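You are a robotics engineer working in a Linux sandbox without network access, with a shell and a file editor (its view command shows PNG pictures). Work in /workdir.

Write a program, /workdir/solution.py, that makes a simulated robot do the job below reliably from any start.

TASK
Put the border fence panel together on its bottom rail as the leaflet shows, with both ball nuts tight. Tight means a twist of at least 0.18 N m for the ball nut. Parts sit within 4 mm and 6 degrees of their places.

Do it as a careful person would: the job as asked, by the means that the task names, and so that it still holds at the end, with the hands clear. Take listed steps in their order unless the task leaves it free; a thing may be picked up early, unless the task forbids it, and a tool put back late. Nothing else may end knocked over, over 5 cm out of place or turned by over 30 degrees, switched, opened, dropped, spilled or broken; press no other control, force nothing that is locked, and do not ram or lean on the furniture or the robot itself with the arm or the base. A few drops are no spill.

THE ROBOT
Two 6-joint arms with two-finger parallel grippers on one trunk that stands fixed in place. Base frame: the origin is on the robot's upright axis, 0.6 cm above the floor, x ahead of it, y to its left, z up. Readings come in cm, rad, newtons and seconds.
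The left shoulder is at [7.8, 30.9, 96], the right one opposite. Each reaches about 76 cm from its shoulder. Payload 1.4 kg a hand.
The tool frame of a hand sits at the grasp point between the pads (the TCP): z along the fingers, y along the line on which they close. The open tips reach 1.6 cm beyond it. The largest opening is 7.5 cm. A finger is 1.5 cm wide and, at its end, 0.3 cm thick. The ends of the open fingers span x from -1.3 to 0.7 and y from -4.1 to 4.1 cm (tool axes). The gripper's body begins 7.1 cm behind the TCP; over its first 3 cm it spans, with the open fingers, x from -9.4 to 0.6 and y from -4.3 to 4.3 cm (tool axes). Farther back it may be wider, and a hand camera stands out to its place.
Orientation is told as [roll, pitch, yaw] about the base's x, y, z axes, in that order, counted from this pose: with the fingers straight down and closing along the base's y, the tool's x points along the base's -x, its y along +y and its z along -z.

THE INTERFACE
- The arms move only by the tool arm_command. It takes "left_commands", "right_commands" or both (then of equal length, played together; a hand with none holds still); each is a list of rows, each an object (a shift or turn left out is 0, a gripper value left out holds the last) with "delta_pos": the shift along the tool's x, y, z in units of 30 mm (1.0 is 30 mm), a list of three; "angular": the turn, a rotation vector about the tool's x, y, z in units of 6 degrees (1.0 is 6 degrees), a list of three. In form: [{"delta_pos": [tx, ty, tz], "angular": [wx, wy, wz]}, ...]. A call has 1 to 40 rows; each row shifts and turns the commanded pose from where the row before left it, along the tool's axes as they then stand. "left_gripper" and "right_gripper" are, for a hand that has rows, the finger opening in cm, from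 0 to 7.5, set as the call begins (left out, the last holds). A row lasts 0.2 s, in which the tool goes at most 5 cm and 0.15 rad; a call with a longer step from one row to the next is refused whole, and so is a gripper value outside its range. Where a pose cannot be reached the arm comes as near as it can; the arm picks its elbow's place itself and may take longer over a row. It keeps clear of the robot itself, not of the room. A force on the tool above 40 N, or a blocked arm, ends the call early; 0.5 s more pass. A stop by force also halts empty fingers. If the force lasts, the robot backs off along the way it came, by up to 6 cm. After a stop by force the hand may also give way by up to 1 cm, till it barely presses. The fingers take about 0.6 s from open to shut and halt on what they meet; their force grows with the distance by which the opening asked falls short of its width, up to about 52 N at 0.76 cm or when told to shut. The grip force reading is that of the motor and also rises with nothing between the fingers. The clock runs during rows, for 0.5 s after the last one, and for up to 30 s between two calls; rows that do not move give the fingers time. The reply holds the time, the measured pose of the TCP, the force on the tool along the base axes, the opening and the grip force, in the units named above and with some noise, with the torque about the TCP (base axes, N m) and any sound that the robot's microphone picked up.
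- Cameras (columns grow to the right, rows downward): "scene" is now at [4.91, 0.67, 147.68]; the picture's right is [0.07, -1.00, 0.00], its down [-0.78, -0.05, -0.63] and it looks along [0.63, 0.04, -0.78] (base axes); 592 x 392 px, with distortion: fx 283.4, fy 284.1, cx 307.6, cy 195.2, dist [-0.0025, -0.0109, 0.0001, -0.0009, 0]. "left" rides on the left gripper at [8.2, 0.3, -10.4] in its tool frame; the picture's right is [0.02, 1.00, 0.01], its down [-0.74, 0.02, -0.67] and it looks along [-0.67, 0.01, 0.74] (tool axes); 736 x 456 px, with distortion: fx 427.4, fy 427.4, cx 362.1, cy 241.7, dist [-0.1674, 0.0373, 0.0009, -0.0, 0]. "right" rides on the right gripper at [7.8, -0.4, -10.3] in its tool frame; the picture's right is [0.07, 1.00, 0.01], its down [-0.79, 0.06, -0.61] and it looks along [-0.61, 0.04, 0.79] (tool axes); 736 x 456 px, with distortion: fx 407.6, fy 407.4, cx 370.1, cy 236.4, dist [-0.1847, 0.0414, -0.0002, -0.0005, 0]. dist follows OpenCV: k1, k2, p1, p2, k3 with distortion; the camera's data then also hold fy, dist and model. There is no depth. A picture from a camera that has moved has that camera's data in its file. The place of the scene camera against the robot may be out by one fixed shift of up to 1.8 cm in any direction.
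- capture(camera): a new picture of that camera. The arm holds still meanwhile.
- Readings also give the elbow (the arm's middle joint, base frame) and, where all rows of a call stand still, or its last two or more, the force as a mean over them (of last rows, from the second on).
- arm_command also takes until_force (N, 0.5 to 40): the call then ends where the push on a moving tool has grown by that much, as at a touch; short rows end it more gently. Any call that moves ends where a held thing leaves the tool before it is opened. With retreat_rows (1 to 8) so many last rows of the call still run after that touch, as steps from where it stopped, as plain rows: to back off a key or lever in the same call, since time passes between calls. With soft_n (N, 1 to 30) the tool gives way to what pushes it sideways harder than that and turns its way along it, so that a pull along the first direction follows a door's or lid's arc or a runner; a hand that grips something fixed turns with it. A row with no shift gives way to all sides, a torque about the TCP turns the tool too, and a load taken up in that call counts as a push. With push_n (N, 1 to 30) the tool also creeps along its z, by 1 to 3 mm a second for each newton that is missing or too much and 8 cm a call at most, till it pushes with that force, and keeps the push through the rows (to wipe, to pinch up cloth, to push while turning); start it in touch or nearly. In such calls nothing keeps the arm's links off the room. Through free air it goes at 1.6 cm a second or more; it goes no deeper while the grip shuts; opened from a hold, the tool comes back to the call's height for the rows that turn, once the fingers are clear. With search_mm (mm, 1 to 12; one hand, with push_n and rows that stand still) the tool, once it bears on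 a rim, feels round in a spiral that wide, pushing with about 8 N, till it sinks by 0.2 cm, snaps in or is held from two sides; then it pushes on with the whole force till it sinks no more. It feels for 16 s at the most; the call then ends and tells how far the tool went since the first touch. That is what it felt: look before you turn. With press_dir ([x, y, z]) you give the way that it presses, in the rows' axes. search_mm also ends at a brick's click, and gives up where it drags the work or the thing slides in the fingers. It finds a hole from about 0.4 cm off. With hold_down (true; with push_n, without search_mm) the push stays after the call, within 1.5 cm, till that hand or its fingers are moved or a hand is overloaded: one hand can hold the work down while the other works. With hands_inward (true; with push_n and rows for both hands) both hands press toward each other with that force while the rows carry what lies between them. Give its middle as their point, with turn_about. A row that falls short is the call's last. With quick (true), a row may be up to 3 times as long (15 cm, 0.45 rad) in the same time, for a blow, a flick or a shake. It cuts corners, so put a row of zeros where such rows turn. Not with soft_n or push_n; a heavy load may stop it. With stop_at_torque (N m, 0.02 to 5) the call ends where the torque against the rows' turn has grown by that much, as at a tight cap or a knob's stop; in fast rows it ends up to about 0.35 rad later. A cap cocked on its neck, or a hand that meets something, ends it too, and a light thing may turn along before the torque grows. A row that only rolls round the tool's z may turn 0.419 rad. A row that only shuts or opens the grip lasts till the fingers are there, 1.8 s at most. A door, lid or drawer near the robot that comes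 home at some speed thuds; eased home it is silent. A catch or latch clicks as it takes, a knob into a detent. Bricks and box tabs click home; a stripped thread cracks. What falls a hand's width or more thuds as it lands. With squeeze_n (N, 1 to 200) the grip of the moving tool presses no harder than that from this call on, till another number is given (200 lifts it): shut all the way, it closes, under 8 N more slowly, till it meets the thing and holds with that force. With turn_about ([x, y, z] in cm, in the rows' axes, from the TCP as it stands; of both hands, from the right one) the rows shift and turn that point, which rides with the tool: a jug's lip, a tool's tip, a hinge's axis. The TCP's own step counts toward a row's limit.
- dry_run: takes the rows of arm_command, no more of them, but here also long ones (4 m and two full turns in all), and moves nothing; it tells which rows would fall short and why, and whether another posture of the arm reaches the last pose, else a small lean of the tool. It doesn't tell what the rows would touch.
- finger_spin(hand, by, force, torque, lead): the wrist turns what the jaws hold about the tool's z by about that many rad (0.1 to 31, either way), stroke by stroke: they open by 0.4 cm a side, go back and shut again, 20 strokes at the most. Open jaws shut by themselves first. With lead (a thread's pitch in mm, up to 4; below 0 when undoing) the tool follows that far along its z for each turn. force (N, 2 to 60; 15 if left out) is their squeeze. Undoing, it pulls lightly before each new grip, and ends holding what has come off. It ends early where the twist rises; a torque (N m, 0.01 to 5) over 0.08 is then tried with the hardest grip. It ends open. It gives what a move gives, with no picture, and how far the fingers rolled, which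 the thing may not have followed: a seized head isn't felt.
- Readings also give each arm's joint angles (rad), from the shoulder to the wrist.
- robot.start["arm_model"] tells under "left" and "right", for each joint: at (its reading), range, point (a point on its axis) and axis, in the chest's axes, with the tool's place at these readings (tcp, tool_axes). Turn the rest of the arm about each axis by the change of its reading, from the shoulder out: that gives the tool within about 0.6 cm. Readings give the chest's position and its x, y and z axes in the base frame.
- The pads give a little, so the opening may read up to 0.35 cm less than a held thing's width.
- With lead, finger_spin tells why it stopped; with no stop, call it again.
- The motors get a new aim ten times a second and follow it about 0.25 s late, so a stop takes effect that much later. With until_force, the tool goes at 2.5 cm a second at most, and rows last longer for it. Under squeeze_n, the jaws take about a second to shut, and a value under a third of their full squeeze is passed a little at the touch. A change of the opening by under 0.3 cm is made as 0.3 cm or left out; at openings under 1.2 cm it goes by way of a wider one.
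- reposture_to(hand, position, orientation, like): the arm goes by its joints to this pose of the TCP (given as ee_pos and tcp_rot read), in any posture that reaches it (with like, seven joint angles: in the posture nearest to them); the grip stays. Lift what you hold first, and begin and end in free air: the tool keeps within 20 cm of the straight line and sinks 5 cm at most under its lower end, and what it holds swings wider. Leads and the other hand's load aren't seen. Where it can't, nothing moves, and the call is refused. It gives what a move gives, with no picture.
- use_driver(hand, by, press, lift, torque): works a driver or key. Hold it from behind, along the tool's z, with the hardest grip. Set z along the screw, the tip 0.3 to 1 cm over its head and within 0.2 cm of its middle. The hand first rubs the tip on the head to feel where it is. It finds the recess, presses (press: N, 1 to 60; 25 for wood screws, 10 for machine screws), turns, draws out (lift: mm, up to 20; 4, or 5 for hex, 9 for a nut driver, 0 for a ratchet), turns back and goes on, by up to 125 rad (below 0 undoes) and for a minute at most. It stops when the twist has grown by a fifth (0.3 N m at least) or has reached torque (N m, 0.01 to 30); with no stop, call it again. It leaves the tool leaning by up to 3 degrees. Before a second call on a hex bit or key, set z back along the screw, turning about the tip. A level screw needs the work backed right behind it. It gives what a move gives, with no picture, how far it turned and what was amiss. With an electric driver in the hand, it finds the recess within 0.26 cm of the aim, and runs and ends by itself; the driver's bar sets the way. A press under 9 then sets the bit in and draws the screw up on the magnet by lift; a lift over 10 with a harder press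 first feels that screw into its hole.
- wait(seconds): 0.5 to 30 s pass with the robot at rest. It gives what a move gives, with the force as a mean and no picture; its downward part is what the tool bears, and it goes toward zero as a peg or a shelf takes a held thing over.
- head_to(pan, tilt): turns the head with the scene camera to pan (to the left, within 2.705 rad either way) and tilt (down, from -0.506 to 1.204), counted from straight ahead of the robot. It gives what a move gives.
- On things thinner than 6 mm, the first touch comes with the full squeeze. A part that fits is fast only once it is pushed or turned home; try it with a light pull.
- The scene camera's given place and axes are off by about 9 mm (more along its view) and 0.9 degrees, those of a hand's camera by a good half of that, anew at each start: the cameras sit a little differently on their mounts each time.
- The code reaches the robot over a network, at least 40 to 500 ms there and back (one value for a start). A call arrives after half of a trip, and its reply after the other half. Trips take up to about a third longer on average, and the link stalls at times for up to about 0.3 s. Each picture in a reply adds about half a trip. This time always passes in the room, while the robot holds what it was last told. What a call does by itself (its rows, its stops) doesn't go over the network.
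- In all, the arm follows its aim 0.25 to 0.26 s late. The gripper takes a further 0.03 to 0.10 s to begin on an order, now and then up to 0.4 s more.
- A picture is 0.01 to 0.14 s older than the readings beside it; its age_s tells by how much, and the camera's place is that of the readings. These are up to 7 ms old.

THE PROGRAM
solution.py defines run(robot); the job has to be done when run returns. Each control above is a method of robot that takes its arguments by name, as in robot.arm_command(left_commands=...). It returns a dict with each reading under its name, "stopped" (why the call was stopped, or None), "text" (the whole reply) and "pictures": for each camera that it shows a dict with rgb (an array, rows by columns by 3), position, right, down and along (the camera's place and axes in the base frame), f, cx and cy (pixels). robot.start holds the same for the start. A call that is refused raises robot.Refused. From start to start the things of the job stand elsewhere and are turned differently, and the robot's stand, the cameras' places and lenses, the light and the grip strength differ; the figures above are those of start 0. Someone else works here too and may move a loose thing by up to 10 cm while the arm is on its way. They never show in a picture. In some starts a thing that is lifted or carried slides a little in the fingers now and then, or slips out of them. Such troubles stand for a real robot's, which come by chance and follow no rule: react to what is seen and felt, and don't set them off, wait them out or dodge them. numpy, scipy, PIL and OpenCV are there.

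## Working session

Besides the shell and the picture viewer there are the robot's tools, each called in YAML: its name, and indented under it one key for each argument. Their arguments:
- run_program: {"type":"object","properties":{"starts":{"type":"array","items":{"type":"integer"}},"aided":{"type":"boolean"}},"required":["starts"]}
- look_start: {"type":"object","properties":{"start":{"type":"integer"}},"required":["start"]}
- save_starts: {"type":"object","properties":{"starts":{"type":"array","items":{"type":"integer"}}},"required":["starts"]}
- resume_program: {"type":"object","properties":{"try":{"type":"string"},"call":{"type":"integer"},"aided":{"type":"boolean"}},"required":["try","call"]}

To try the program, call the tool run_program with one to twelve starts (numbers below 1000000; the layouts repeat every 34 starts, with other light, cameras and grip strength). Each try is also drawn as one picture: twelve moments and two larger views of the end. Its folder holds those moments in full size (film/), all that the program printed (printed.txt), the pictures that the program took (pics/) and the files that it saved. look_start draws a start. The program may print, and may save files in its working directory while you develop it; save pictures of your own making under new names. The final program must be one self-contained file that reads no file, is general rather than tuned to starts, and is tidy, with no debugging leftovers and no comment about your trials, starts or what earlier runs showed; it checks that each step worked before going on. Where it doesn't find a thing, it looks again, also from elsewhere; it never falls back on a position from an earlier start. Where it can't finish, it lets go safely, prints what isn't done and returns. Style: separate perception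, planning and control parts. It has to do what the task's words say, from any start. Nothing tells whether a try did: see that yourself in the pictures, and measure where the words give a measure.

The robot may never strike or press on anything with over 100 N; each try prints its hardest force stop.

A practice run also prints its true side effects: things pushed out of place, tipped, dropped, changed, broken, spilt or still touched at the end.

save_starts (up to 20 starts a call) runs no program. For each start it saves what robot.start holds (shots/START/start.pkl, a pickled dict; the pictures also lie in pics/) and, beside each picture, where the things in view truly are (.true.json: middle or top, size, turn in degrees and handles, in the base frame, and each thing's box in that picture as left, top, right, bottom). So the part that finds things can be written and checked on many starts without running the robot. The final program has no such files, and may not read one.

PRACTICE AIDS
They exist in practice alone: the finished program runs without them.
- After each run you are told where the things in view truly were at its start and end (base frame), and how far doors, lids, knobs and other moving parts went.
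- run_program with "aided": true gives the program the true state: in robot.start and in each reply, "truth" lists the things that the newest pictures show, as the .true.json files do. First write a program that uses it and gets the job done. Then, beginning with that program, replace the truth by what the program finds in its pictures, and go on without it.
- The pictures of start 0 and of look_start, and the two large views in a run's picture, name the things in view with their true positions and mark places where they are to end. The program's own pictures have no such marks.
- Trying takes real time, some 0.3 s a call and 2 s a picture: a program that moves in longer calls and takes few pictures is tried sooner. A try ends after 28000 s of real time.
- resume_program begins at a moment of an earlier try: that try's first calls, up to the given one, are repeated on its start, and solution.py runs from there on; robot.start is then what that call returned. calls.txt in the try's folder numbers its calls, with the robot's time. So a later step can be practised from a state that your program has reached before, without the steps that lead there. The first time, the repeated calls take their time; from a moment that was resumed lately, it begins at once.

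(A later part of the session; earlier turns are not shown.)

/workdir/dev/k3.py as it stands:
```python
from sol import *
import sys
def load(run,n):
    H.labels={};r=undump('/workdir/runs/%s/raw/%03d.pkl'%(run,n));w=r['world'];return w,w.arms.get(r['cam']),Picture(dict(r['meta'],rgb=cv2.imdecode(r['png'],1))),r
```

```bash
cd /workdir/dev; cat src/52_moves.py; cat h2.py
```

```text
# =============================================================================
# Planning: grasps, and moves from one place to another
# =============================================================================

TILTS = np.arange(-50, 101, 6) * DEG
FINGERTIP = 1.62
EASY_MOVE, HARD_GRASP = 3.0, 6.0
STROKE_STEP, STROKE_OPENING = 0.135, 5.2
RAKE_GAP, RAKE_OPENINGS = 0.5, (0, 1.3)
FIRST_TURNS = -np.arange(0, 1.21, 0.1)
HAND_BULGES = np.array([(9.2, 0, -11.5), (-8.0, 0, -7.1), (-4.4, 0, -18)])

# Where a part may be gripped: x and z on the part, and the drawback of that spot.
GRIP_SPOTS = {
    SHOE: [(0, 0.6, 0)],
    PLAIN: [(0, 18.2, 0.2), (0, 16.5, 0.1), (0, 14.0, 0), (0, 10.5, 0)],
    TWISTED: [(0, 20.2, 0.2), (0, 18.5, 0.1), (0, 16.8, 0)],
    POST: [(0, 14.8, 0.1), (0, 13.0, 0), (0, 10.5, 0)],
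    TOP_RAIL: [(x, z, (x / 4) ** 2 + 2 * (z > 1)) for x in (0, -1, 1, -2, 2, -4, 4, -6, 6) for z in (0.4, 1.5)],
    NUT: [(0, BALL_HEIGHT, 0)],
    FINIAL: [(0, 1.2, 0), (0, 4.1, 2.5)],
}


@dataclass(eq=False)
class Seat:
    """Where the leaflet wants a part: along the bottom rail, with its foot this high over the bench.
    It comes straight down from a rise above that."""
    kind: Kind
    x: float
    z: float
    rise: float

    def stations(self, world):
        """The top rail's holes leave it room to go on aslant, which is easier to reach."""
        slants = np.array([0, 3, -3, 5, -5, 7, -7] if self.kind is TOP_RAIL else [0]) * DEG
        return [Station(world.on_rail(self.x, self.z) @ turn(Z, yaw) @ turn(X, slant), self.rise, self, 130 * slant ** 2)
                for yaw in np.arange(0, 6.28, self.kind.period) for slant in slants]

    def height_of(self, part):
        return apply(inverse(part.world.on_rail(self.x, self.z)), part.point())[Z]

    def misfit(self, part):
        """How far a part is off this seat, as a share of what will do. A nut sits higher till it is tight."""
        place = inverse(part.world.on_rail(self.x, self.z)) @ part.pose
        yaw = wrap(heading(place), self.kind.period) * (self.kind is not NUT)
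        play = 0.3 + 0.03 * max(self.z - RAIL_TOP, 0)
        rise = 1.4 if self.kind is NUT and not part.is_tight else 0.3
        return max(norm(place[:2, 3]) / play, abs(place[2, 3]) / rise, lean(place) / (5 * DEG), abs(yaw) / (8 * DEG))


PICKETS = list(zip((PLAIN, TWISTED, TWISTED, PLAIN), PICKET_PLACES))
SHORT_FIRST = sorted(PICKETS, key=lambda picket: picket[0] is TWISTED)
LEAFLET_STEPS = [
    [Seat(SHOE, x, RAIL_TOP, 3) for x in PICKET_PLACES],
    [Seat(kind, x, HOLE_FLOOR, 7) for kind, x in SHORT_FIRST],
    [Seat(POST, x, HOLE_FLOOR, 6) for x in POST_PLACES],
    [Seat(TOP_RAIL, 0, HOLE_FLOOR + POST_SHOULDER, 7.5)],
    [Seat(NUT, x, HOLE_FLOOR + POST_SHOULDER + TOP_RAIL_THICKNESS, 4) for x in POST_PLACES],
    [Seat(FINIAL, x, HOLE_FLOOR + kind.shape.extent[2] - SOCKET_DEPTH, 4) for kind, x in SHORT_FIRST],
]


@dataclass
class Station:
    """A pose of a part, how far the part moves straight up or down there, and the seat that this is, if any."""
    pose: np.ndarray
    rise: float
    seat: Seat = None
    drawback: float = 0.0


@dataclass
class Holds:
    """Tool poses in a part's axes, their drawbacks, and how wide the fingers open for them."""
    poses: np.ndarray
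    drawbacks: np.ndarray
    opening: float


@dataclass
class Move:
    """One pick and place, or one shove along the bench. The hold is the tool's pose in the part's axes.
    The part is bound for one of the seats, now or by further moves; with none it is only put aside."""
    part: Part
    arm: Arm
    hold: np.ndarray
    opening: float
    target: Station
    cost: float
    seats: tuple = ()
    is_shove: bool = False


def cheapest(moves):
    return min((move for move in moves if move and np.isfinite(move.cost)), key=lambda move: move.cost, default=None)


def lift_of(kind):
    return 5.0 if kind in BARS else 3.5


def spine_of(kind):
    """Points along a part's longest axis."""
    extent = kind.shape.extent
    return kind.shape.centre + np.outer(np.linspace(-0.5, 0.5, 30), extent * np.eye(3)[extent.argmax()])


def holds_across(world, kind, place, closings):
    """Tool poses in the axes of a part that has this pose, with the fingers closing in these directions."""
    holds, drawbacks = [np.zeros((0, 4, 4))], [np.zeros(0)]
    for closing, (x, z, drawback) in itertools.product(closings, GRIP_SPOTS[kind]):
        along_axis = abs(closing @ place[:3, 2])
        if max(abs(closing[2]), along_axis) < 0.6:
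            spot = apply(place, np.array([x, 0, z]) * world.size)
            fingertips = spot + np.outer((-1, 0, 1), closing) * (kind.width / 2 + 1) * (kind in (NUT, FINIAL))
            height = spot[2] - (place[2, 3] if kind is SHOE and lean(place) < 0.6 else world.support(fingertips).max())
            depth = np.clip(FINGERTIP + 0.25 - height, 0.4, 1.3)
            lift = np.maximum((FINGERTIP - depth) * np.cos(TILTS) + 0.45 * np.abs(np.sin(TILTS)) + 0.2 - height, 0)
            front = unit(np.cross(UP, closing))
            upright = pose(np.c_[front, closing, np.cross(front, closing)], spot)
            holds.append(inverse(place) @ shift(z=lift) @ upright @ turn(Y, -TILTS) @ shift(z=-depth))
            drawbacks.append(drawback + 3 * along_axis + 0.1 * (TILTS - 0.5) ** 2)
    holds, drawbacks = np.concatenate(holds), np.concatenate(drawbacks)
    x, _, z = np.moveaxis((inverse(holds)[:, None] @ shift(*spine_of(kind).T * world.size))[..., :3, 3], -1, 0)
    is_clear = ~((z < np.where(x < 2, PALM + 0.6, PALM - 2 * (kind is TOP_RAIL))) & (x > -11) & (x < 11)).any(axis=1)
    return holds[is_clear], drawbacks[is_clear]


def possible_holds(world, kind, place):
    """By the faces with the fingers wide or narrow and, for small things, also over the corners."""
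    width, around = kind.width * world.size, turn(Z, np.arange(24) * 15 * DEG)[:, :3, 1]
    level = apply(turn(Z, np.arctan2(place[1, 2], place[0, 2])), around)
    poses, drawbacks = holds_across(world, kind, place, level if kind is NUT else around[::6] @ place[:3, :3].T)
    if kind is TOP_RAIL:
        poses, drawbacks = (each[np.abs(poses[:, 0, 1]) < 0.5] for each in (poses, drawbacks))
    holds = [Holds(poses, drawbacks, width + 1.6), Holds(poses, drawbacks + 0.6, width + 0.9)]
    if kind in (SHOE, FINIAL):
        poses, drawbacks = holds_across(world, kind, place, np.delete(around, np.s_[::6], 0) @ place[:3, :3].T)
        holds.append(Holds(poses, drawbacks + 1.5, 1.33 * width + 0.9))
    return holds


def jostled(kind, holds, times=40):
    """Many holds that are a little off these, for parts that are hard to get at."""
    poses, drawbacks = np.repeat(holds.poses, times, axis=0), np.repeat(holds.drawbacks, times)
    shares = np.random.default_rng().uniform(-1, 1, (6, len(poses)))
    (x, y, z), angles = shares[:3] * [[0.35], [0.25], [0.15]], shares[3:] * (0.4 if kind is NUT else 0.12)
    swings = turn(X, angles[X]) @ turn(Y, angles[Y]) @ turn(Z, angles[Z])
    drawbacks = drawbacks + 0.7 + 0.4 * norm(shares.T) ** 2
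    return Holds(poses @ shift(x, y, z + 0.8) @ swings @ shift(z=-0.8), drawbacks, holds.opening)


def low_attitudes(world, part, count=700):
    """Tool poses, about the fingertips, in which some hand can reach down to a part without touching the bench."""
    yaws, tilts, rolls = np.random.default_rng().uniform((-np.pi, -0.7, -1.5), (np.pi, 1.2, 1.5), (80 * count, 3)).T
    attitudes = tool_axes(yaws, tilts) @ turn(Z, rolls) @ shift(z=-FINGERTIP)
    attitudes = attitudes[(attitudes[:, Z, :3] @ HAND_BULGES.T + attitudes[:, Z, 3:]).min(axis=1) > 1]
    room = np.max([arm.joint_room(arm.solve(shift(*part.centre) @ attitudes)) for arm in world.arms.values()], axis=0)
    return attitudes[room > 0][:count]


def rakes(part, way, opening, attitudes):
    """Holds that set the fingertips down close behind a part, to shove it this way.
    They should meet it low down and on a broad front."""
    course = pose(np.c_[way, np.cross(UP, way), UP], np.r_[part.centre[:2], part.world.support(part.centre)])
    asides, heights = np.random.default_rng().uniform((-0.6, 0.35), (0.6, 1), (len(attitudes), 2)).T
    tools = shift(0, asides, heights) @ pose(course[:3, :3].T) @ attitudes
    sections = np.linspace(FINGER_SECTIONS[3:-1], FINGER_SECTIONS[4:], 6).reshape(-1, 5)
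    fingers = np.array([(x, side * (opening / 2 + y), z) for z, back, front, inner, outer in sections
                        for x in np.linspace(back, front, 4) for y in (inner, outer) for side in (1, -1)])
    tools[:, Z, 3] += heights - (tools[:, Z, :3] @ fingers.T + tools[:, Z, 3:]).min(axis=1)
    ahead, aside, high = np.moveaxis(tools[:, :3, :3] @ fingers.T + tools[:, :3, 3:], 1, 0)
    skin = apply(inverse(course) @ part.pose, np.linspace(*part.shape.ends.swapaxes(0, 1), 6).reshape(-1, 3) * part.size)
    levels = np.arange(0, 7, 0.1)
    rear = (skin[:, X] + 6 * np.maximum(np.abs(skin[:, Z] - levels[:, None]) - 0.1, 0)).min(axis=1)
    overlaps = np.where(np.abs(aside) < 1.8, ahead - np.interp(high, levels, rear), -9)
    touching = np.where(overlaps > overlaps.max(axis=1, keepdims=True) - 0.2, aside, np.nan)
    flank = np.minimum(np.nanmax(touching, axis=1), -np.nanmin(touching, axis=1))
    drawbacks = 4 * np.maximum(0.8 - flank, 0) + np.maximum(overlaps.max(axis=1) + rear.min() - 0.6, 0) + 2 * heights - 0.7
    poses = inverse(part.pose) @ course @ shift(x=-overlaps.max(axis=1) - RAKE_GAP) @ tools
    return Holds(poses[drawbacks < 5], drawbacks[drawbacks < 5], opening)


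def standoff(kind, tools):
    """The poses from which the open hand comes to these grasps, and to which it withdraws."""
    if kind in BARS:
        return tools @ shift(z=-4.5)
    return shift(z=2.5 if kind is FINIAL else 1.5) @ tools @ shift(z=-3.0)


def swung(tool, point, axis, angles):
    """The tool pose turned by each of the angles about an axis through a point."""
    swings = np.array([from_twist(np.r_[0, 0, 0, angle * axis]) for angle in angles])
    return shift(*point) @ swings @ shift(*-point) @ tool


def spiral(tool, point, radius, swing):
    """Tool poses that spiral out from this one and back, swinging about the upright through a point."""
    rows = np.arange(1, 25)
    growth = np.minimum(rows / 17, (rows[-1] - rows) / 5).clip(0, 1)
    offsets = shift(radius * growth * np.cos(1.0 * rows), radius * growth * np.sin(1.0 * rows))
    return offsets @ swung(tool, point, UP, swing * growth * np.sin(0.6 * rows))


def corner_first(tool, point, diagonal):
    """Tool poses that dip one corner of a blunt foot into its hole, slide it home and set it upright."""
    rows = np.arange(20)
    along = np.interp(rows, (4, 10), (-0.4, 0.05))
    height = np.interp(rows, (0, 4, 12, 19), (0.7, 0, 0, -0.4))
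    tilt = np.interp(rows, (10, 17), (0.13, 0))
    return shift(*(np.outer(diagonal, along) + np.outer(UP, height))) @ swung(tool, point, np.cross(UP, diagonal), tilt)


@dataclass
class Stroke:
    """Tool poses against the middle of a ball nut that swing clockwise about its stud, and one to come in by."""
    arm: Arm
    tools: np.ndarray
    entry: np.ndarray
    merit: float


def plan_stroke(world, nut):
    """The longest stroke, preferably with the fingers pointing down, or None."""
    strokes, yaws = [], -np.arange(0, 10, STROKE_STEP)
    for arm in world.arms.values():
        room = Room(world, arm, [nut], partner=False)
        for tilt in np.arange(-20, 90, 6) * DEG:
            tools = tool_axes(yaws, tilt) @ shift(z=-0.5)
            joints = arm.solve(shift(*nut.point(z=BALL_HEIGHT)) @ np.array([tools, standoff(NUT, tools)]))
            good = (arm.joint_room(joints) > 0.05) & (np.abs(joints[..., 4]) < 1.15)
            if good.any():
                good[good] = room.ease(joints[good], STROKE_OPENING) > 0.9
            for first, last in np.flatnonzero(np.diff(np.r_[0, good[0], 0])).reshape(-1, 2):
                entries = tools[first:last][good[1, first:last]]
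                if len(entries):
                    strokes.append(Stroke(arm, tools[first:last], entries[len(entries) // 2], (last - first) * (2 - tilt)))
    return max(strokes, key=lambda stroke: stroke.merit, default=None)


class MovePlanner:
    """Chooses the arm, the grasp and, where one move will not do, a stopover for a part.
    A held part is never quite where it was planned to be in the fingers, and is given some slack."""

    def __init__(self, world, part, without=(), filled=()):
        self.world, self.part, self.kind, self.slack = world, part, part.kind, 0.3 * part.is_held
        self.rooms = {arm: Room(world, arm, [part, *without], False, filled) for arm in world.arms.values()}
        if part.is_held:
            self.grasps = [(part.parent, Holds(inverse(part.local)[None], np.zeros(1), part.parent.opening + 1.2))]
        else:
            here, choices = [Station(part.pose, lift_of(part.kind))], possible_holds(world, part.kind, part.pose)
            self.grasps = self.grasps_at(here, choices)
            if self.grasp_cost > EASY_MOVE and part.kind in SMALL_KINDS:
                self.grasps += self.grasps_at(here, [jostled(part.kind, holds) for holds in choices[1:]])

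    @property
    def grasp_cost(self):
        return min((holds.drawbacks[0] for _, holds in self.grasps), default=np.inf)

    def costs(self, arm, stations, holds, rough=False):
        """How awkward it is to work at each station (rows) with each hold; rough leaves out the obstacles."""
        places = shift(z=self.slack) @ np.array([station.pose for station in stations])[:, None]
        tools = places @ holds.poses
        away, above = standoff(self.kind, tools), shift(z=[[station.rise - 2 * self.slack] for station in stations]) @ tools
        keys = [tools, away, above] + ([] if rough else [(tools + away) / 2, (tools + above) / 2])
        if self.kind is NUT and stations[0].seat:
            keys += [places @ turn(Z, swing) @ holds.poses for swing in FIRST_TURNS[6::6]]
        joints = arm.solve(np.stack(keys, axis=2))
        lowest = (tools[..., 2, :3] @ HAND_BULGES.T + tools[..., 2, 3:]).min(axis=-1)
        room = arm.joint_room(joints).min(axis=2) * (lowest > self.world.bench + 2.3)
        costs = np.where(room > 0.015, 2 * np.maximum(1 - room / 0.2, 0) ** 2, np.inf)
        costs += np.nan_to_num(0.5 * joints[..., 0, 4] ** 4) + holds.drawbacks + [[station.drawback] for station in stations]
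        for key in range(0 if rough else len(keys)):
            alive = np.isfinite(costs)
            if alive.any():
                ease = self.rooms[arm].ease(joints[alive, key], holds.opening)
                costs[alive] += np.where(ease > 0.3, 3 * np.maximum(1 - ease / 1.3, 0) ** 2, np.inf)
        return costs

    def grasps_at(self, stations, choices):
        """Pairs of an arm and the holds that it can use at one of the stations, with that cost in their drawbacks."""
        grasps, random = [], np.random.default_rng()
        for arm, holds in itertools.product(self.rooms, choices if stations else []):
            costs = self.costs(arm, stations, holds).min(axis=0) + random.uniform(0, self.part.setbacks, len(holds.poses))
            usable = np.argsort(costs)[:min(np.isfinite(costs).sum(), 120)]
            if len(usable):
                grasps.append((arm, Holds(holds.poses[usable], costs[usable], holds.opening)))
        return grasps

    def best_move(self, grasps, targets):
        best = None
        for arm, holds in sorted(grasps, key=lambda grasp: grasp[1].drawbacks[0]):
            if not best or holds.drawbacks[0] < best.cost:
                costs = self.costs(arm, targets, holds)
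                target, hold = np.unravel_index(costs.argmin(), costs.shape)
                best = cheapest([best, Move(self.part, arm, holds.poses[hold], holds.opening, targets[target], costs.min())])
        return best

    def rough_costs(self, grasps, targets):
        return np.min([np.full(len(targets), np.inf)] + [self.costs(arm, targets, holds, True).min(axis=1)
                                                         for arm, holds in grasps], axis=0)

    def stopovers(self, leaning):
        """Flat, free places where the part can rest with this lean, and how cramped each is."""
        world, kind, random = self.world, self.kind, np.random.default_rng()
        count, margin = (1000, 1.0) if kind is TOP_RAIL else (150, 2.5)
        spots, room, free = bench_grid(world, 1.0), Room(world, None, [self.part], partner=False), np.zeros((200, 200))
        along, back, _ = apply(inverse(world.rail.pose), spots).T
        free[tuple(spots[:, :2].T.astype(int))] = np.min([
            room.box_distances(spots + UP)[~room.is_flat].min(axis=0), np.abs(world.inside_boards(spots)) + 0.5,
            world.inside_bench(spots), world.off_chocks(spots), np.maximum(np.abs(along) - 18, -back - 4)], axis=0)
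        is_near = np.hypot(spots[:, 0] - 6, np.abs(spots[:, 1]) - 30) < 58
        spots = random.choice(spots[is_near & (free[tuple(spots[:, :2].T.astype(int))] > 1.5)], 25 * count)
        places = shift(*spots.T) @ turn(Z, random.uniform(-np.pi, np.pi, len(spots))) @ kind.resting(leaning, world.size)
        spheres = cargo_spheres(kind, world.size, np.eye(4))
        cells = np.round(places[:, :2, :3] @ spheres[:, :3].T + places[:, :2, 3:]).astype(int)
        gaps = (free[cells[:, 0], cells[:, 1]] - spheres[:, 3]).min(axis=1)
        if kind in BARS:
            gaps = np.minimum(gaps, np.abs(apply(inverse(world.rail.pose), spots)[:, 0]) - 22)
        chosen = np.flatnonzero(gaps > np.clip(gaps.max() - 1, 0.5, margin))[:count]
        headroom = room.box_distances(spots[chosen] + 12 * UP).min(axis=0)
        cramped = 0.5 * np.maximum(11 - headroom, 0)
        for other in world.parts:
            if kind in BARS and other.is_loose and other is not self.part:
                cramped += 0.5 * np.maximum(14 + 12 * (other.kind is SHOE) - norm((spots[chosen] - other.centre)[:, :2]), 0)
        return [Station(place, 3.0) for place in places[chosen]], cramped

    def leanings(self):
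        """How the part may be put down. One that lies may be laid down again, and a propped one be let go as it is."""
        now, lying = lean(self.part.pose), list(self.kind.leans[:1])
        is_propped = self.kind in (NUT, FINIAL) and now > lying[0] + 0.1
        return [0] + lying * bool(self.part.is_held or now > 0.5) + [now] * bool(is_propped)

    def by_stopover(self, targets):
        """The first of two moves that bring the part to one of the targets, with the cost of both."""
        moves = []
        for leaning in self.leanings():
            stopovers, cramped = self.stopovers(leaning)
            if not stopovers:
                continue
            onward = self.grasps_at(targets, possible_holds(self.world, self.kind, stopovers[0].pose)[:1])
            dead_end = 15 * bool(targets) + 5 * leaning
            rough = cramped + self.rough_costs(self.grasps, stopovers)
            rough += np.minimum(self.rough_costs(onward, stopovers), dead_end)
            for rank, index in enumerate(np.argsort(rough)[:min(np.isfinite(rough).sum(), 40)]):
                move = self.best_move(self.grasps, [stopovers[index]])
                if move:
                    second = self.best_move(onward, [stopovers[index]])
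                    move.cost += 1 + 0.3 * cramped[index] + (min(second.cost, dead_end) if second else dead_end)
                    moves.append(move)
                if moves and cheapest(moves).cost < 1 + 0.3 * rank:
                    break
        return cheapest(moves)

    def slides(self, way):
        """Stations to which the part can slide this way, touching nothing and crossing no board's edge."""
        world, room = self.world, Room(self.world, None, [self.part], partner=False)
        steps = np.outer(np.arange(19), way)
        points = np.r_[self.part.centre[:2], world.support(self.part.centre) + 1.3] + steps
        to_edges = world.inside_boards(points) * np.sign(world.inside_boards(points[0]))
        to_things = room.box_distances(points)[~room.is_flat].min(axis=0)
        gaps = np.minimum([to_things, to_edges, world.inside_bench(points) / 2], 2.0)
        is_free = np.logical_and.accumulate((gaps > gaps[:, :1] - 0.15).all(axis=0))
        return [Station(shift(*step) @ self.part.pose, 2.0) for step in steps[3::3][is_free[3::3]]]

    def shoves(self, way, attitudes):
        """Moves that shove the part this way, with the cost of the grasp that is to follow."""
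        ends, choices = self.slides(way), possible_holds(self.world, self.kind, self.part.pose)[1:]
        starts = [Station(self.part.pose, 2.0)] * bool(ends)
        grasps = self.grasps_at(starts, (rakes(self.part, way, opening, attitudes) for opening in RAKE_OPENINGS))
        for end in ends:
            grasps = [(arm, holds) for arm, holds in self.worst_on_way(grasps, end, way) if len(holds.poses)]
            onward = sum(np.exp(-holds.drawbacks).sum() for _, holds in self.grasps_at([end] * bool(grasps), choices))
            for arm, holds in grasps if onward else []:
                cost = holds.drawbacks[0] + 0.15 * norm(end.pose[:3, 3] - self.part.point()) + 6 - np.log(onward)
                yield Move(self.part, arm, holds.poses[0], holds.opening, end, cost, is_shove=True)
            if onward > 10:
                return

    def worst_on_way(self, grasps, end, way):
        """The grasps, costed and sorted anew for the last stretch of a slide."""
        stretch = [Station(shift(*-back * way) @ end.pose, end.rise) for back in (-2 * RAKE_GAP, 0.5)]
        for arm, holds in grasps:
            costs = self.costs(arm, stretch, Holds(holds.poses, 0, holds.opening)).max(axis=0)
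            costs = np.maximum(holds.drawbacks, 0.5 * holds.drawbacks + costs)
            usable = np.argsort(costs)[:np.isfinite(costs).sum()]
            yield arm, Holds(holds.poses[usable], costs[usable], holds.opening)

    def by_shoving(self):
        """A move that slides a shoe or a nut to where the fingers can get round it."""
        if self.kind not in (SHOE, NUT) or self.grasp_cost < HARD_GRASP:
            return None
        ways = turn(Z, np.arange(24) * 15 * DEG + heading(self.world.of_kind(RACK)[0].pose))[:, :3, X]
        attitudes = low_attitudes(self.world, self.part)
        return cheapest(move for way in ways if len(attitudes) for move in self.shoves(way, attitudes))

    def plan(self, targets, direct_only=False):
        direct = self.best_move(self.grasps, targets) if targets else None
        if direct_only or (direct and direct.cost < EASY_MOVE):
            return direct
        return cheapest([direct, self.grasps and self.by_stopover(targets), self.by_shoving()])
from sol import *
import sys
j=restore('/workdir/runs/'+sys.argv[1]);w=j.world
seats=ready_steps(w)[0]
for p in w.of_kind(seats[0].kind):
  if p.seat: continue
  pl=MovePlanner(w,p);print(p.kind.name,p.centre,p.certainty,p.setbacks,'lean',lean(p.pose)/DEG,'axis',p.pose[:3,2],[(a.name,len(h.poses),h.drawbacks[0]) for a,h in pl.grasps])
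  for s in seats:
    t=s.stations(w);print(s.x,'direct',pl.best_move(pl.grasps,t))
    so,cr=pl.stopovers(0);print(len(so))
    on=pl.grasps_at(t,possible_holds(w,p.kind,so[0].pose)[:1]);print('onward',[(a.name,len(h.poses),h.drawbacks[0],np.unique((np.arccos(-h.poses[:,2,2])/DEG).round())) for a,h in on])
    print('rough',np.isfinite(pl.rough_costs(pl.grasps,so)).sum(),np.isfinite(pl.rough_costs(on,so)).sum())
    print(pl.by_stopover(t))
```

```bash
cd /workdir/dev; cat src/50_plan.py src/53_order.py
```

```text
# =============================================================================
# Planning: room to move, and paths through it
# =============================================================================

JOINT_LEVERS = np.array([55, 50, 40, 25, 22, 12])
TRAVEL_MARGIN = 2.4


def cargo_spheres(kind, size, in_tool):
    """Rows of x, y, z and radius that cover a part which has this pose in the tool."""
    spheres = []
    for low, high in kind.shape.boxes * size:
        half = (high - low) / 2
        radius = 0.95 * norm(np.sort(half)[:2])
        reach = np.eye(3)[half.argmax()] * max(half.max() - 0.7 * radius, 0)
        for share in np.linspace(-1, 1, int(1.5 * norm(reach) / radius) + 2):
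            spheres.append((*apply(in_tool, (low + high) / 2 + share * reach), radius))
    return np.array(spheres)


class Room:
    """What one arm has to keep clear of, now or when some more seats are filled.
    Each box has a factor on the margin that it needs. Till all pickets have been seen, their whole row is shunned."""

    def __init__(self, world, arm, without=(), partner=True, filled=()):
        self.arm = arm
        boxes = [(np.eye(4), (-50, -150, 0), (200, 150, world.bench), 0.35)]
        boxes += [(np.eye(4), low, high, 1.5) for low, high in ROBOT_BODY.boxes]
        boxes += [(world.table.pose, *box, 0.5) for box in world.clutter]
        for seat in filled:
            boxes += [(world.on_rail(seat.x, seat.z), *box, 1.0) for box in seat.kind.shape.boxes * world.size]
        if arm and not world.has_seen_pickets:
            boxes += [(rack.pose, (-11, RACK_DEPTH - 4, 0), (11, RACK_DEPTH + 4, 22), 1.0) for rack in world.of_kind(RACK)]
        for part in world.parts:
            if part not in without and part.parent is not arm:
                for low, high in part.shape.boxes * part.size:
                    is_support = part.kind is BOTTOM_RAIL or (part.kind in (RACK, BOARD) and low[2] == 0)
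                    boxes.append((part.pose, low, high, 0.35 if is_support else 1.0))
        frames, lows, highs, cares = (np.array(column, np.float32) for column in zip(*boxes))
        to_local = inverse(frames @ shift(*(lows + highs).T / 2)).astype(np.float32)
        self.to_local, self.halves, self.cares = to_local[:, :3], (highs - lows)[..., None] / 2, cares[:, None]
        self.is_flat = (highs - lows)[:, :2].min(axis=1) > 12
        self.balls = np.array([(6, 30 * side, 94, 6.0) for side in SIDES.values()])
        if partner:
            self.add_arm(world.other(arm))

    def add_arm(self, arm, lowered=0):
        self.balls = np.r_[self.balls, np.column_stack(arm.spheres(arm.joints, arm.opening)) - (0, 0, lowered, 0)]

    def box_distances(self, points):
        """Rows: boxes. Columns: points."""
        local = self.to_local @ np.vstack([points.T, np.ones(len(points))]).astype(np.float32)
        outside = np.maximum(np.abs(local, out=local) - self.halves, 0, out=local)
        return np.sqrt(np.einsum("bin,bin->bn", outside, outside))

    def gaps(self, points, radii, least_care=0.0):
        """The clearance of each sphere, divided by the factor of what is nearest."""
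        to_boxes = (self.box_distances(points) - radii) / np.maximum(self.cares, least_care)
        to_balls = (cdist(points, self.balls[:, :3]) - self.balls[:, 3]).min(axis=1) - radii
        return np.minimum(to_boxes.min(axis=0), to_balls / 2)

    def ease(self, joints, opening, cargo=None, travelling=False):
        """For each row of joint angles, the clearance as a share of the margin that is wanted."""
        if len(joints) > 60:
            return np.concatenate([self.ease(some, opening, cargo, travelling) for some in np.array_split(joints, 2)])
        centres, radii = self.arm.spheres(joints, opening, cargo)
        first = len(LINK_SPHERES)
        gaps = self.gaps(centres.reshape(-1, 3), np.tile(radii, len(joints)), 0.8 * travelling).reshape(len(joints), -1)
        own = (norm(centres[:, first:, None] - centres[:, None, :4]) - radii[:4]).min(axis=2) - radii[first:]
        gaps[:, first:] = np.minimum(gaps[:, first:], own)
        if travelling:
            return np.minimum(gaps[:, 2:].min(axis=1) / TRAVEL_MARGIN, 0.3 + self.leeway(joints, opening))
        wanted = np.minimum(0.4 + 0.08 * norm(centres[0] - self.arm.links(joints[0])[6, :3, 3]) - 0.04 * opening, 2.0)
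        return np.minimum((gaps / wanted)[:, 2:].min(axis=1), 2 * self.leeway(joints, opening))

    def leeway(self, joints, opening):
        """How much nearer to its plate the robot lets the hand come, which it judges by its own readings."""
        spheres, (low, high) = guard_spheres(opening, self.arm.camera.local), ROBOT_BODY.boxes[0]
        centres = (self.arm.nominal_foot @ forward(joints)[:, None] @ shift(*spheres[:, :3].T))[..., :3, 3]
        return (norm(np.maximum(low - centres, centres - high).clip(min=0)) - spheres[:, 3]).min(axis=1)


class PathFinder:
    """Bidirectional random trees in joint space. Long parts are carried nearly level."""

    def __init__(self, world, arm, goal, demand=1.0):
        self.arm, self.room, self.demand = arm, Room(world, arm), demand
        self.ends = np.array([arm.joints, goal])
        self.cargo = self.upright = None
        if arm.load:
            in_tool = arm.load.local
            self.cargo = cargo_spheres(arm.load.kind, world.size, in_tool)
            if arm.load.kind in (*BARS, TOP_RAIL):
                self.upright = in_tool[:3, 2]
                self.most_lean = self.leans(self.ends).max() + 0.4
        self.end_ease = self.room.ease(self.ends, arm.opening, self.cargo, True)
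        self.least_room = min(0.03, self.arm.joint_room(self.ends).min() - 0.001)

    def leans(self, joints):
        return np.arccos(np.clip(self.arm.links(joints)[:, 6, 2, :3] @ self.upright, -1, 1))

    def allows(self, joints):
        good = self.arm.joint_room(joints) >= self.least_room
        if self.upright is not None:
            good &= self.leans(joints) < self.most_lean
        if good.any():
            from_ends = norm((joints[good, None] - self.ends) * JOINT_LEVERS)
            needed = np.minimum(1, (self.end_ease - 0.1 + 0.05 * from_ends).min(axis=1))
            ease = self.room.ease(joints[good], self.arm.opening, self.cargo, True)
            good[good] = ease >= np.minimum(needed, needed * self.demand)
        return good

    def advance(self, start, goal):
        """The farthest allowed point on the straight way, and whether that is the goal."""
        way = np.linspace(start, goal, int(norm((goal - start) * JOINT_LEVERS) / 1.5) + 3)
        for first in range(1, len(way), 15):
            good = self.allows(way[first:first + 15])
            if not good.all():
                return way[max(first + good.argmin() - 2, 0)], False
        return goal, True

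    def shorten(self, path):
        for _ in range(2):
            rest = [point for a, b in zip(path, path[1:]) for point in np.linspace(a, b, 4)[1:]]
            path = path[:1]
            while rest:
                index = next((k for k in range(len(rest) - 1, 0, -1) if self.advance(path[-1], rest[k])[1]), 0)
                path, rest = path + [rest[index]], rest[index + 1:]
            path.reverse()
        return path

    def find(self):
        """Joint angles from the present ones to the goal, or None."""
        start, goal = self.ends
        if self.advance(start, goal)[1]:
            return [start, goal]
        random = np.random.default_rng(0)
        samples = start + random.uniform(-0.2, 1.2, (1500, 1)).clip(0, 1) * (goal - start)
        samples += random.normal(0, 1, samples.shape) * random.uniform(3, 22, (len(samples), 1)) / JOINT_LEVERS
        trees = [[[start]], [[goal]]]
        batches = (batch[self.allows(batch)] for batch in np.split(samples, 30))
        for count, sample in enumerate(itertools.islice(itertools.chain.from_iterable(batches), 200)):
            for tree in trees[::-1 if count % 2 else 1]:
                branch = min(tree, key=lambda each: norm((each[-1] - sample) * JOINT_LEVERS))
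                sample, joined = self.advance(branch[-1], sample)
                tree.append(branch + [sample])
            if joined:
                return self.shorten(trees[0][-1] + trees[1][-1][-2::-1])
        return None


def plan_path(world, arm, goal):
    return PathFinder(world, arm, goal).find() or PathFinder(world, arm, goal, 0.5).find()


# =============================================================================
# Planning: what to do next
# =============================================================================

MOST_SETBACKS = 7


def open_seats(world):
    taken = [part.seat for part in world.parts]
    return [seat for step in LEAFLET_STEPS for seat in step if seat not in taken]


def slack_nuts(world):
    return [nut for nut in world.of_kind(NUT) if nut.seat and not nut.is_tight]


def is_ready(world, seat):
    """Whether all is in place that cannot be fitted after this seat is filled."""
    waiting = open_seats(world)
    if seat.kind is POST:
        return not any(other.kind is SHOE and abs(other.x - seat.x) < 6 for other in waiting)
    if seat.kind in (SHOE, *BARS):
        return seat is next(other for other in waiting if other.x == seat.x)
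    return waiting[0].kind is seat.kind


def plan_for(world, seats, parts):
    """The best move of one of the parts toward one of the seats."""
    planners = [MovePlanner(world, part) for part in parts if any(part.kind is seat.kind for seat in seats)]
    for direct_only, seat in itertools.product((True, False), seats):
        move = cheapest(planner.plan(seat.stations(world), direct_only) for planner in planners if planner.kind is seat.kind)
        if move and (move.cost < EASY_MOVE or not direct_only):
            move.seats = seats
            return move
    return None


def ready_steps(world):
    """The leaflet's steps, each cut down to the seats that can be filled now."""
    steps = [[seat for seat in step if seat in open_seats(world) and is_ready(world, seat)] for step in LEAFLET_STEPS]
    return [seats for seats in steps if seats]


def seat_or_put_aside(world, seats, part):
    return plan_for(world, seats, [part]) or MovePlanner(world, part).plan([])


def clear_the_way(world, wanted, loose, cost):
    """A move that puts aside something which keeps the hands from a wanted part, or makes its move cost so much."""
    for part in wanted if cost > HARD_GRASP else []:
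        hindered = min(MovePlanner(world, part).grasp_cost, cost)
        near = [other for other in loose if other.kind not in (part.kind, PLAIN, TWISTED) and hindered > HARD_GRASP - 1
                and norm((other.centre - part.centre)[:2]) < (35 if other.kind is POST else 18)]
        for blockers in [*itertools.combinations(near, 1), *itertools.combinations(near, 2)][:8]:
            planner = MovePlanner(world, part, blockers)
            if planner.grasp_cost < hindered - 2.5 or (np.isinf(hindered) and planner.by_shoving()):
                move = cheapest(MovePlanner(world, blocker).plan([]) for blocker in blockers)
                if move:
                    return move
    return None


def bring_forward(world, loose):
    """A move that rescues a small part which the panel is going to shut in."""
    panel = [seat for seat in open_seats(world) if seat.kind not in SMALL_KINDS]
    gone = [part for part in loose if part.kind not in SMALL_KINDS]
    for part in loose:
        if part.kind in (NUT, FINIAL) and part.setbacks < MOST_SETBACKS / 2:
            later = MovePlanner(world, part, gone, panel).grasp_cost
            if later > EASY_MOVE and later > MovePlanner(world, part, gone).grasp_cost + 1 or later == np.inf:
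                move = MovePlanner(world, part).plan([])
                if move:
                    return move
    return None


def move_for_step(world, seats, loose):
    wanted = [part for part in loose if any(part.kind is seat.kind for seat in seats)]
    move = plan_for(world, seats, wanted)
    return clear_the_way(world, wanted, loose, move.cost if move else np.inf) or move


def next_move(world, may_skip):
    """The next move for an empty hand, or None. A later step of the leaflet is taken up only if skipping is allowed."""
    loose = [part for part in world.parts if part.is_loose and part.certainty == SURE and part.setbacks < MOST_SETBACKS]
    steps = ready_steps(world)
    move = cheapest(seat_or_put_aside(world, steps[0], part) for part in loose if world.is_on_panel(part.centre))
    for seats in steps[:None if may_skip else 1]:
        move = move or (seats[0].kind in BARS and bring_forward(world, loose)) or move_for_step(world, seats, loose)
    return move
```

```bash
cd /workdir/dev; export OMP_NUM_THREADS=1; for s in 22 33; do ck=$(ls ../runs/048_start$s | grep ck_ | sort -t_ -k2 -n | tail -1); echo == $s $ck; python3 h2.py 048_start$s/$ck 2>&1 | cut -c1-220 | head -12; done; cat sh2.py; tail -12 ../runs/048_start22/log.txt | cut -c1-200
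```

```text
== 22 ck_810.pkl
ball nut [ 72.38 -25.17  75.06] 2 0 lean 79.95098192824067 axis [-0.15 -0.97  0.17] []
14.0 direct None
150
onward [('left', 120, np.float64(0.006078703574226334), array([28., 34., 40., 52., 58.])), ('right', 120, np.float64(0.00331318159622242), array([34., 40., 46., 52., 58.]))]
rough 0 150
None
== 33 ck_698.pkl
ball nut [ 48.7  -56.85  75.17] 2 0 lean 79.82841226829636 axis [ 0.38 -0.91  0.18] []
14.0 direct None
150
onward [('left', 72, np.float64(2.8870677893280066), array([64., 70., 76.])), ('right', 120, np.float64(1.2792604059286405e-05), array([16., 22., 28., 34., 40.]))]
rough 0 73
None
# sh2.py cols width run:idx ... (raw pictures; idx+o for overlay)
import sys,cv2,glob,numpy as np
from sol import *
cols,wd=int(sys.argv[1]),int(sys.argv[2]);ims=[]
for a in sys.argv[3:]:
    r,i=a.split(':');o=i.endswith('o');i=int(i.strip('o'))
    if o: im=cv2.imread(glob.glob('/workdir/runs/%s/p%03d_*'%(r,i))[0])
    else: im=cv2.imdecode(undump('/workdir/runs/%s/raw/%03d.pkl'%(r,i))['png'],1)[...,::-1]
    im=cv2.resize(np.ascontiguousarray(im),(wd,wd*456//736),interpolation=cv2.INTER_AREA);im=(255*(im/255)**.75).astype(np.uint8);cv2.putText(im,a,(3,14),0,.45,(0,255,255),1);ims.append(im)
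while len(ims)%cols: ims.append(ims[0]*0)
cv2.imwrite('/workdir/tmp/a.png',np.vstack([np.hstack(ims[i:i+cols]) for i in range(0,len(ims),cols)]))
[783 1684] pic 196 right d0.01/0.13 bo:0.90/1 po:0.84/1 fi:0.99/3 fi:0.94/1 fi:0.83/7 fi:0.93/8
[786 1691] pic 197 right d0.04/0.12 bo:0.90/0 pu:0.78/2 pl:0.84/0 tw:0.90/1 sh:0.86/3 !sh:0.42/1 po:1.00/3 fi:0.97/1 fi:0.86/2 sh:0.91/1 !fi:0.38/0
[789 1698] pic 198 right d0.06/0.11 bo:0.88/2 pl:0.99/1 tw:0.88/0 po:0.99/1 fi:1.00/0 fi:0.82/16
[792 1705] pic 199 right d0.02/0.12 bo:0.90/2 !pu:0.55/1 po:1.00/8 pl:0.97/0 tw:0.95/2 tw:0.89/1 sh:0.82/2 !sh:0.63/2 po:0.97/0 sh:0.80/2 sh:0.89/1
[795 1711] pic 200 left d0.03/0.09 bo:0.88/3 ba:0.79/27 pu:0.88/5 po:0.83/1 pl:0.84/1 !tw:0.69/5 nu:0.75/2
[798 1719] pic 201 right d0.03/0.12 bo:0.89/1 po:0.91/1 fi:0.83/4
[801 1724] pic 202 right d0.03/0.11 bo:0.88/11 pu:0.75/12 pl:0.86/2 pl:1.00/0 tw:0.73/0 tw:0.70/1 !sh:0.41/0 !sh:0.32/1 po:0.79/4 fi:0.79/8 !sh:0.57/1 fi:0.68/2
[804 1731] pic 203 right d0.05/0.11 bo:0.96/3 fi:0.92/2 fi:0.76/6 !fi:0.36/12
[807 1738] pic 204 right d0.02/0.09 bo:0.89/0 po:0.97/1 fi:0.94/0 !fi:0.68/9
[810 1744] pic 205 right d0.03/0.17 nu:0.97/2
[810 1744] CHECKPOINT  real 2670s
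[810 1744] CHECKPOINT end real 2670s
```

```bash
cd /workdir/dev; export OMP_NUM_THREADS=1; grep -E "pic.*(scene|nu:)" ../runs/048_start33/log.txt | tail -4 | cut -c1-120;  grep -E "pic.*(scene)" ../runs/048_start22/log.txt | tail -1 | cut -c1-120; grep -E "MOVE|SETBACK|!!" ../runs/048_start33/log.txt | cut -c1-170 | sed -n 1,22p; cat m3.py
```

```text
[692 1457] pic 145 right d0.05/0.16 nu:0.81/0 fi:0.85/3
[693 1457] pic 146 scene  !bo:0.91/9 !ba:0.67/2 !bo:0.98/0 !fi:0.93/1 !fi:0.93/0 !fi:0.86/0 !fi:0.87/1
[695 1465] pic 147 scene  !bo:0.93/10 !ba:0.65/2 !bo:0.99/0 !fi:0.93/1 !fi:0.91/0 !fi:0.87/0 !fi:0.86/1 !nu:0.77/1
[698 1470] pic 148 right d0.05/0.17 nu:0.99/1 fi:0.91/1 fi:0.82/1
[762 1634] pic 189 scene  !bo:0.96/6 !ba:0.68/8 !bo:0.98/2 !fi:0.92/0 !fi:0.95/0 !nu:0.96/1 !fi:0.87/0 !fi:0.40/0
[68 230] MOVE picket shoe left [29.57  2.18 74.56] cost 0.0 hold [ 0.   -0.36  1.88] tilt 16 open 4.3 -8.4
[79 247] MOVE picket shoe left [29.36  2.3  77.91] cost 0.0 hold [ 0.   -0.35  1.86] tilt 17 open 3.8 -8.4
[94 264] MOVE picket shoe left [37.96 41.65 75.46] cost 0.4 hold [-0.   -0.82  1.73] tilt 40 open 4.3 -2.8
[106 286] MOVE picket shoe left [38.18 41.87 78.91] cost 0.0 hold [ 0.01 -0.67  1.62] tilt 41 open 3.8 -2.8
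[125 318] MOVE picket shoe left [33.37 37.45 75.46] cost 1.6 hold [-0.24 -0.89  1.65] tilt 46 open 4.5 2.8
[127 330] !! arm_command None left hand out of reach, approached as far as the arm can: row 7 (row 7: the arm would meet the robot's body; short by 0.3 cm and 0.017 rad)
[129 337] !! arm_command None left hand out of reach, approached as far as the arm can: row 1 (row 1: the arm would meet the robot's body; short by 0.3 cm and 0.017 rad)
[129 337] SETBACK the left arm was stopped on its way
[130 337] MOVE picket shoe left [33.37 37.45 75.46] cost 1.9 hold [-0.65 -0.65  1.65] tilt 46 open 4.5 2.8
[133 341] SETBACK the picket shoe is not to be seen where it was
[139 378] MOVE picket shoe left [32.12 28.67 75.44] cost 1.5 hold [-0.21 -0.8   1.73] tilt 40 open 4.5 2.8
[151 398] MOVE picket shoe left [32.07 29.04 78.85] cost 0.0 hold [ 0.   -0.55  1.9 ] tilt 40 open 3.8 2.8
[171 427] MOVE picket shoe left [21.92 27.44 74.55] cost 2.2 hold [0.   0.31 1.88] tilt 14 open 3.6 [27.    5.   73.72]
[182 443] MOVE picket shoe left [22.09 27.29 78.12] cost 1.2 hold [0.   0.39 1.86] tilt 13 open 3.8 [23.   52.   73.71]
[193 467] MOVE picket shoe left [22.95 52.01 74.59] cost 0.2 hold [-0.72 -0.    1.8 ] tilt 34 open 4.3 8.4
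[202 482] MOVE picket shoe left [22.99 51.79 77.96] cost 0.0 hold [-0.62 -0.01  1.78] tilt 34 open 3.8 8.4
[215 507] MOVE SHOVE ball nut right [ 53.29 -51.78  75.11] cost 9.9 hold [-1.5  -1.81 -1.14] tilt 90 open 0.0 [ 45.47 -57.98  74.73]
[225 537] SETBACK the ball nut did not come along
[232 565] MOVE plain picket left [46.13 40.56 84.31] cost 0.0 hold [ 0.   -0.29 13.98] tilt 46 open 2.8 -8.4
[246 598] MOVE plain picket left [45.76 40.39 91.47] cost 0.0 hold [ 0.   -0.36 13.9 ] tilt 47 open 2.3 -8.4
[267 631] MOVE plain picket left [47.99 23.63 84.26] cost 0.2 hold [ 0.   -0.29 13.98] tilt 46 open 2.8 8.4
[281 661] MOVE plain picket left [47.65 23.68 91.65] cost 0.1 hold [ 0.   -0.26 14.03] tilt 46 open 2.3 8.4
# replay single pictures through Eyes: m3.py run kindword n..
from k3 import *
class D: 
    def rest(s,a): pass
def replay(run,n,w=None,want=None):
    w0,a,pic,r=load(run,n);w=w0;w.has_seen_pickets=True
    e=Eyes(None,w,D());e.capture=lambda name:pic;e.follow_fixtures=lambda s:False
    if a: seen=e.look(a,*(want(w) if want else []))
    else: seen=e.overview()
    return w,r,seen
if __name__=='__main__':
  for n in map(int,sys.argv[3:]):
    t=time.time();w,r,seen=replay(sys.argv[1],n,want=(lambda w:[p for p in w.parts if sys.argv[2][:-1] in p.kind.name and not p.seat and p.certainty]) if sys.argv[2][-1]=='!' else None);k=sys.argv[2].rstrip('!')
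    print(n,r['cam'],'%.1fs'%(time.time()-t),[(p.centre.round(1).tolist(),int(lean(p.pose)/DEG),int(wrap(heading(p.pose),p.kind.period)/DEG),p.certainty,H.labels.get(p,(0,0))[1]) for p in w.parts if k in p.kind.name and not p.seat],[(t['centre'],t['tilt'],t['yaw']) for t in r['truth'] if k in t['name'] and t['tilt']>2])
```

```bash
cd /workdir/dev; export OMP_NUM_THREADS=1; python3 sh2.py 2 700 048_start22:189o 048_start22:205o 048_start33:147o 048_start33:148o
```

```text
(no output)
```

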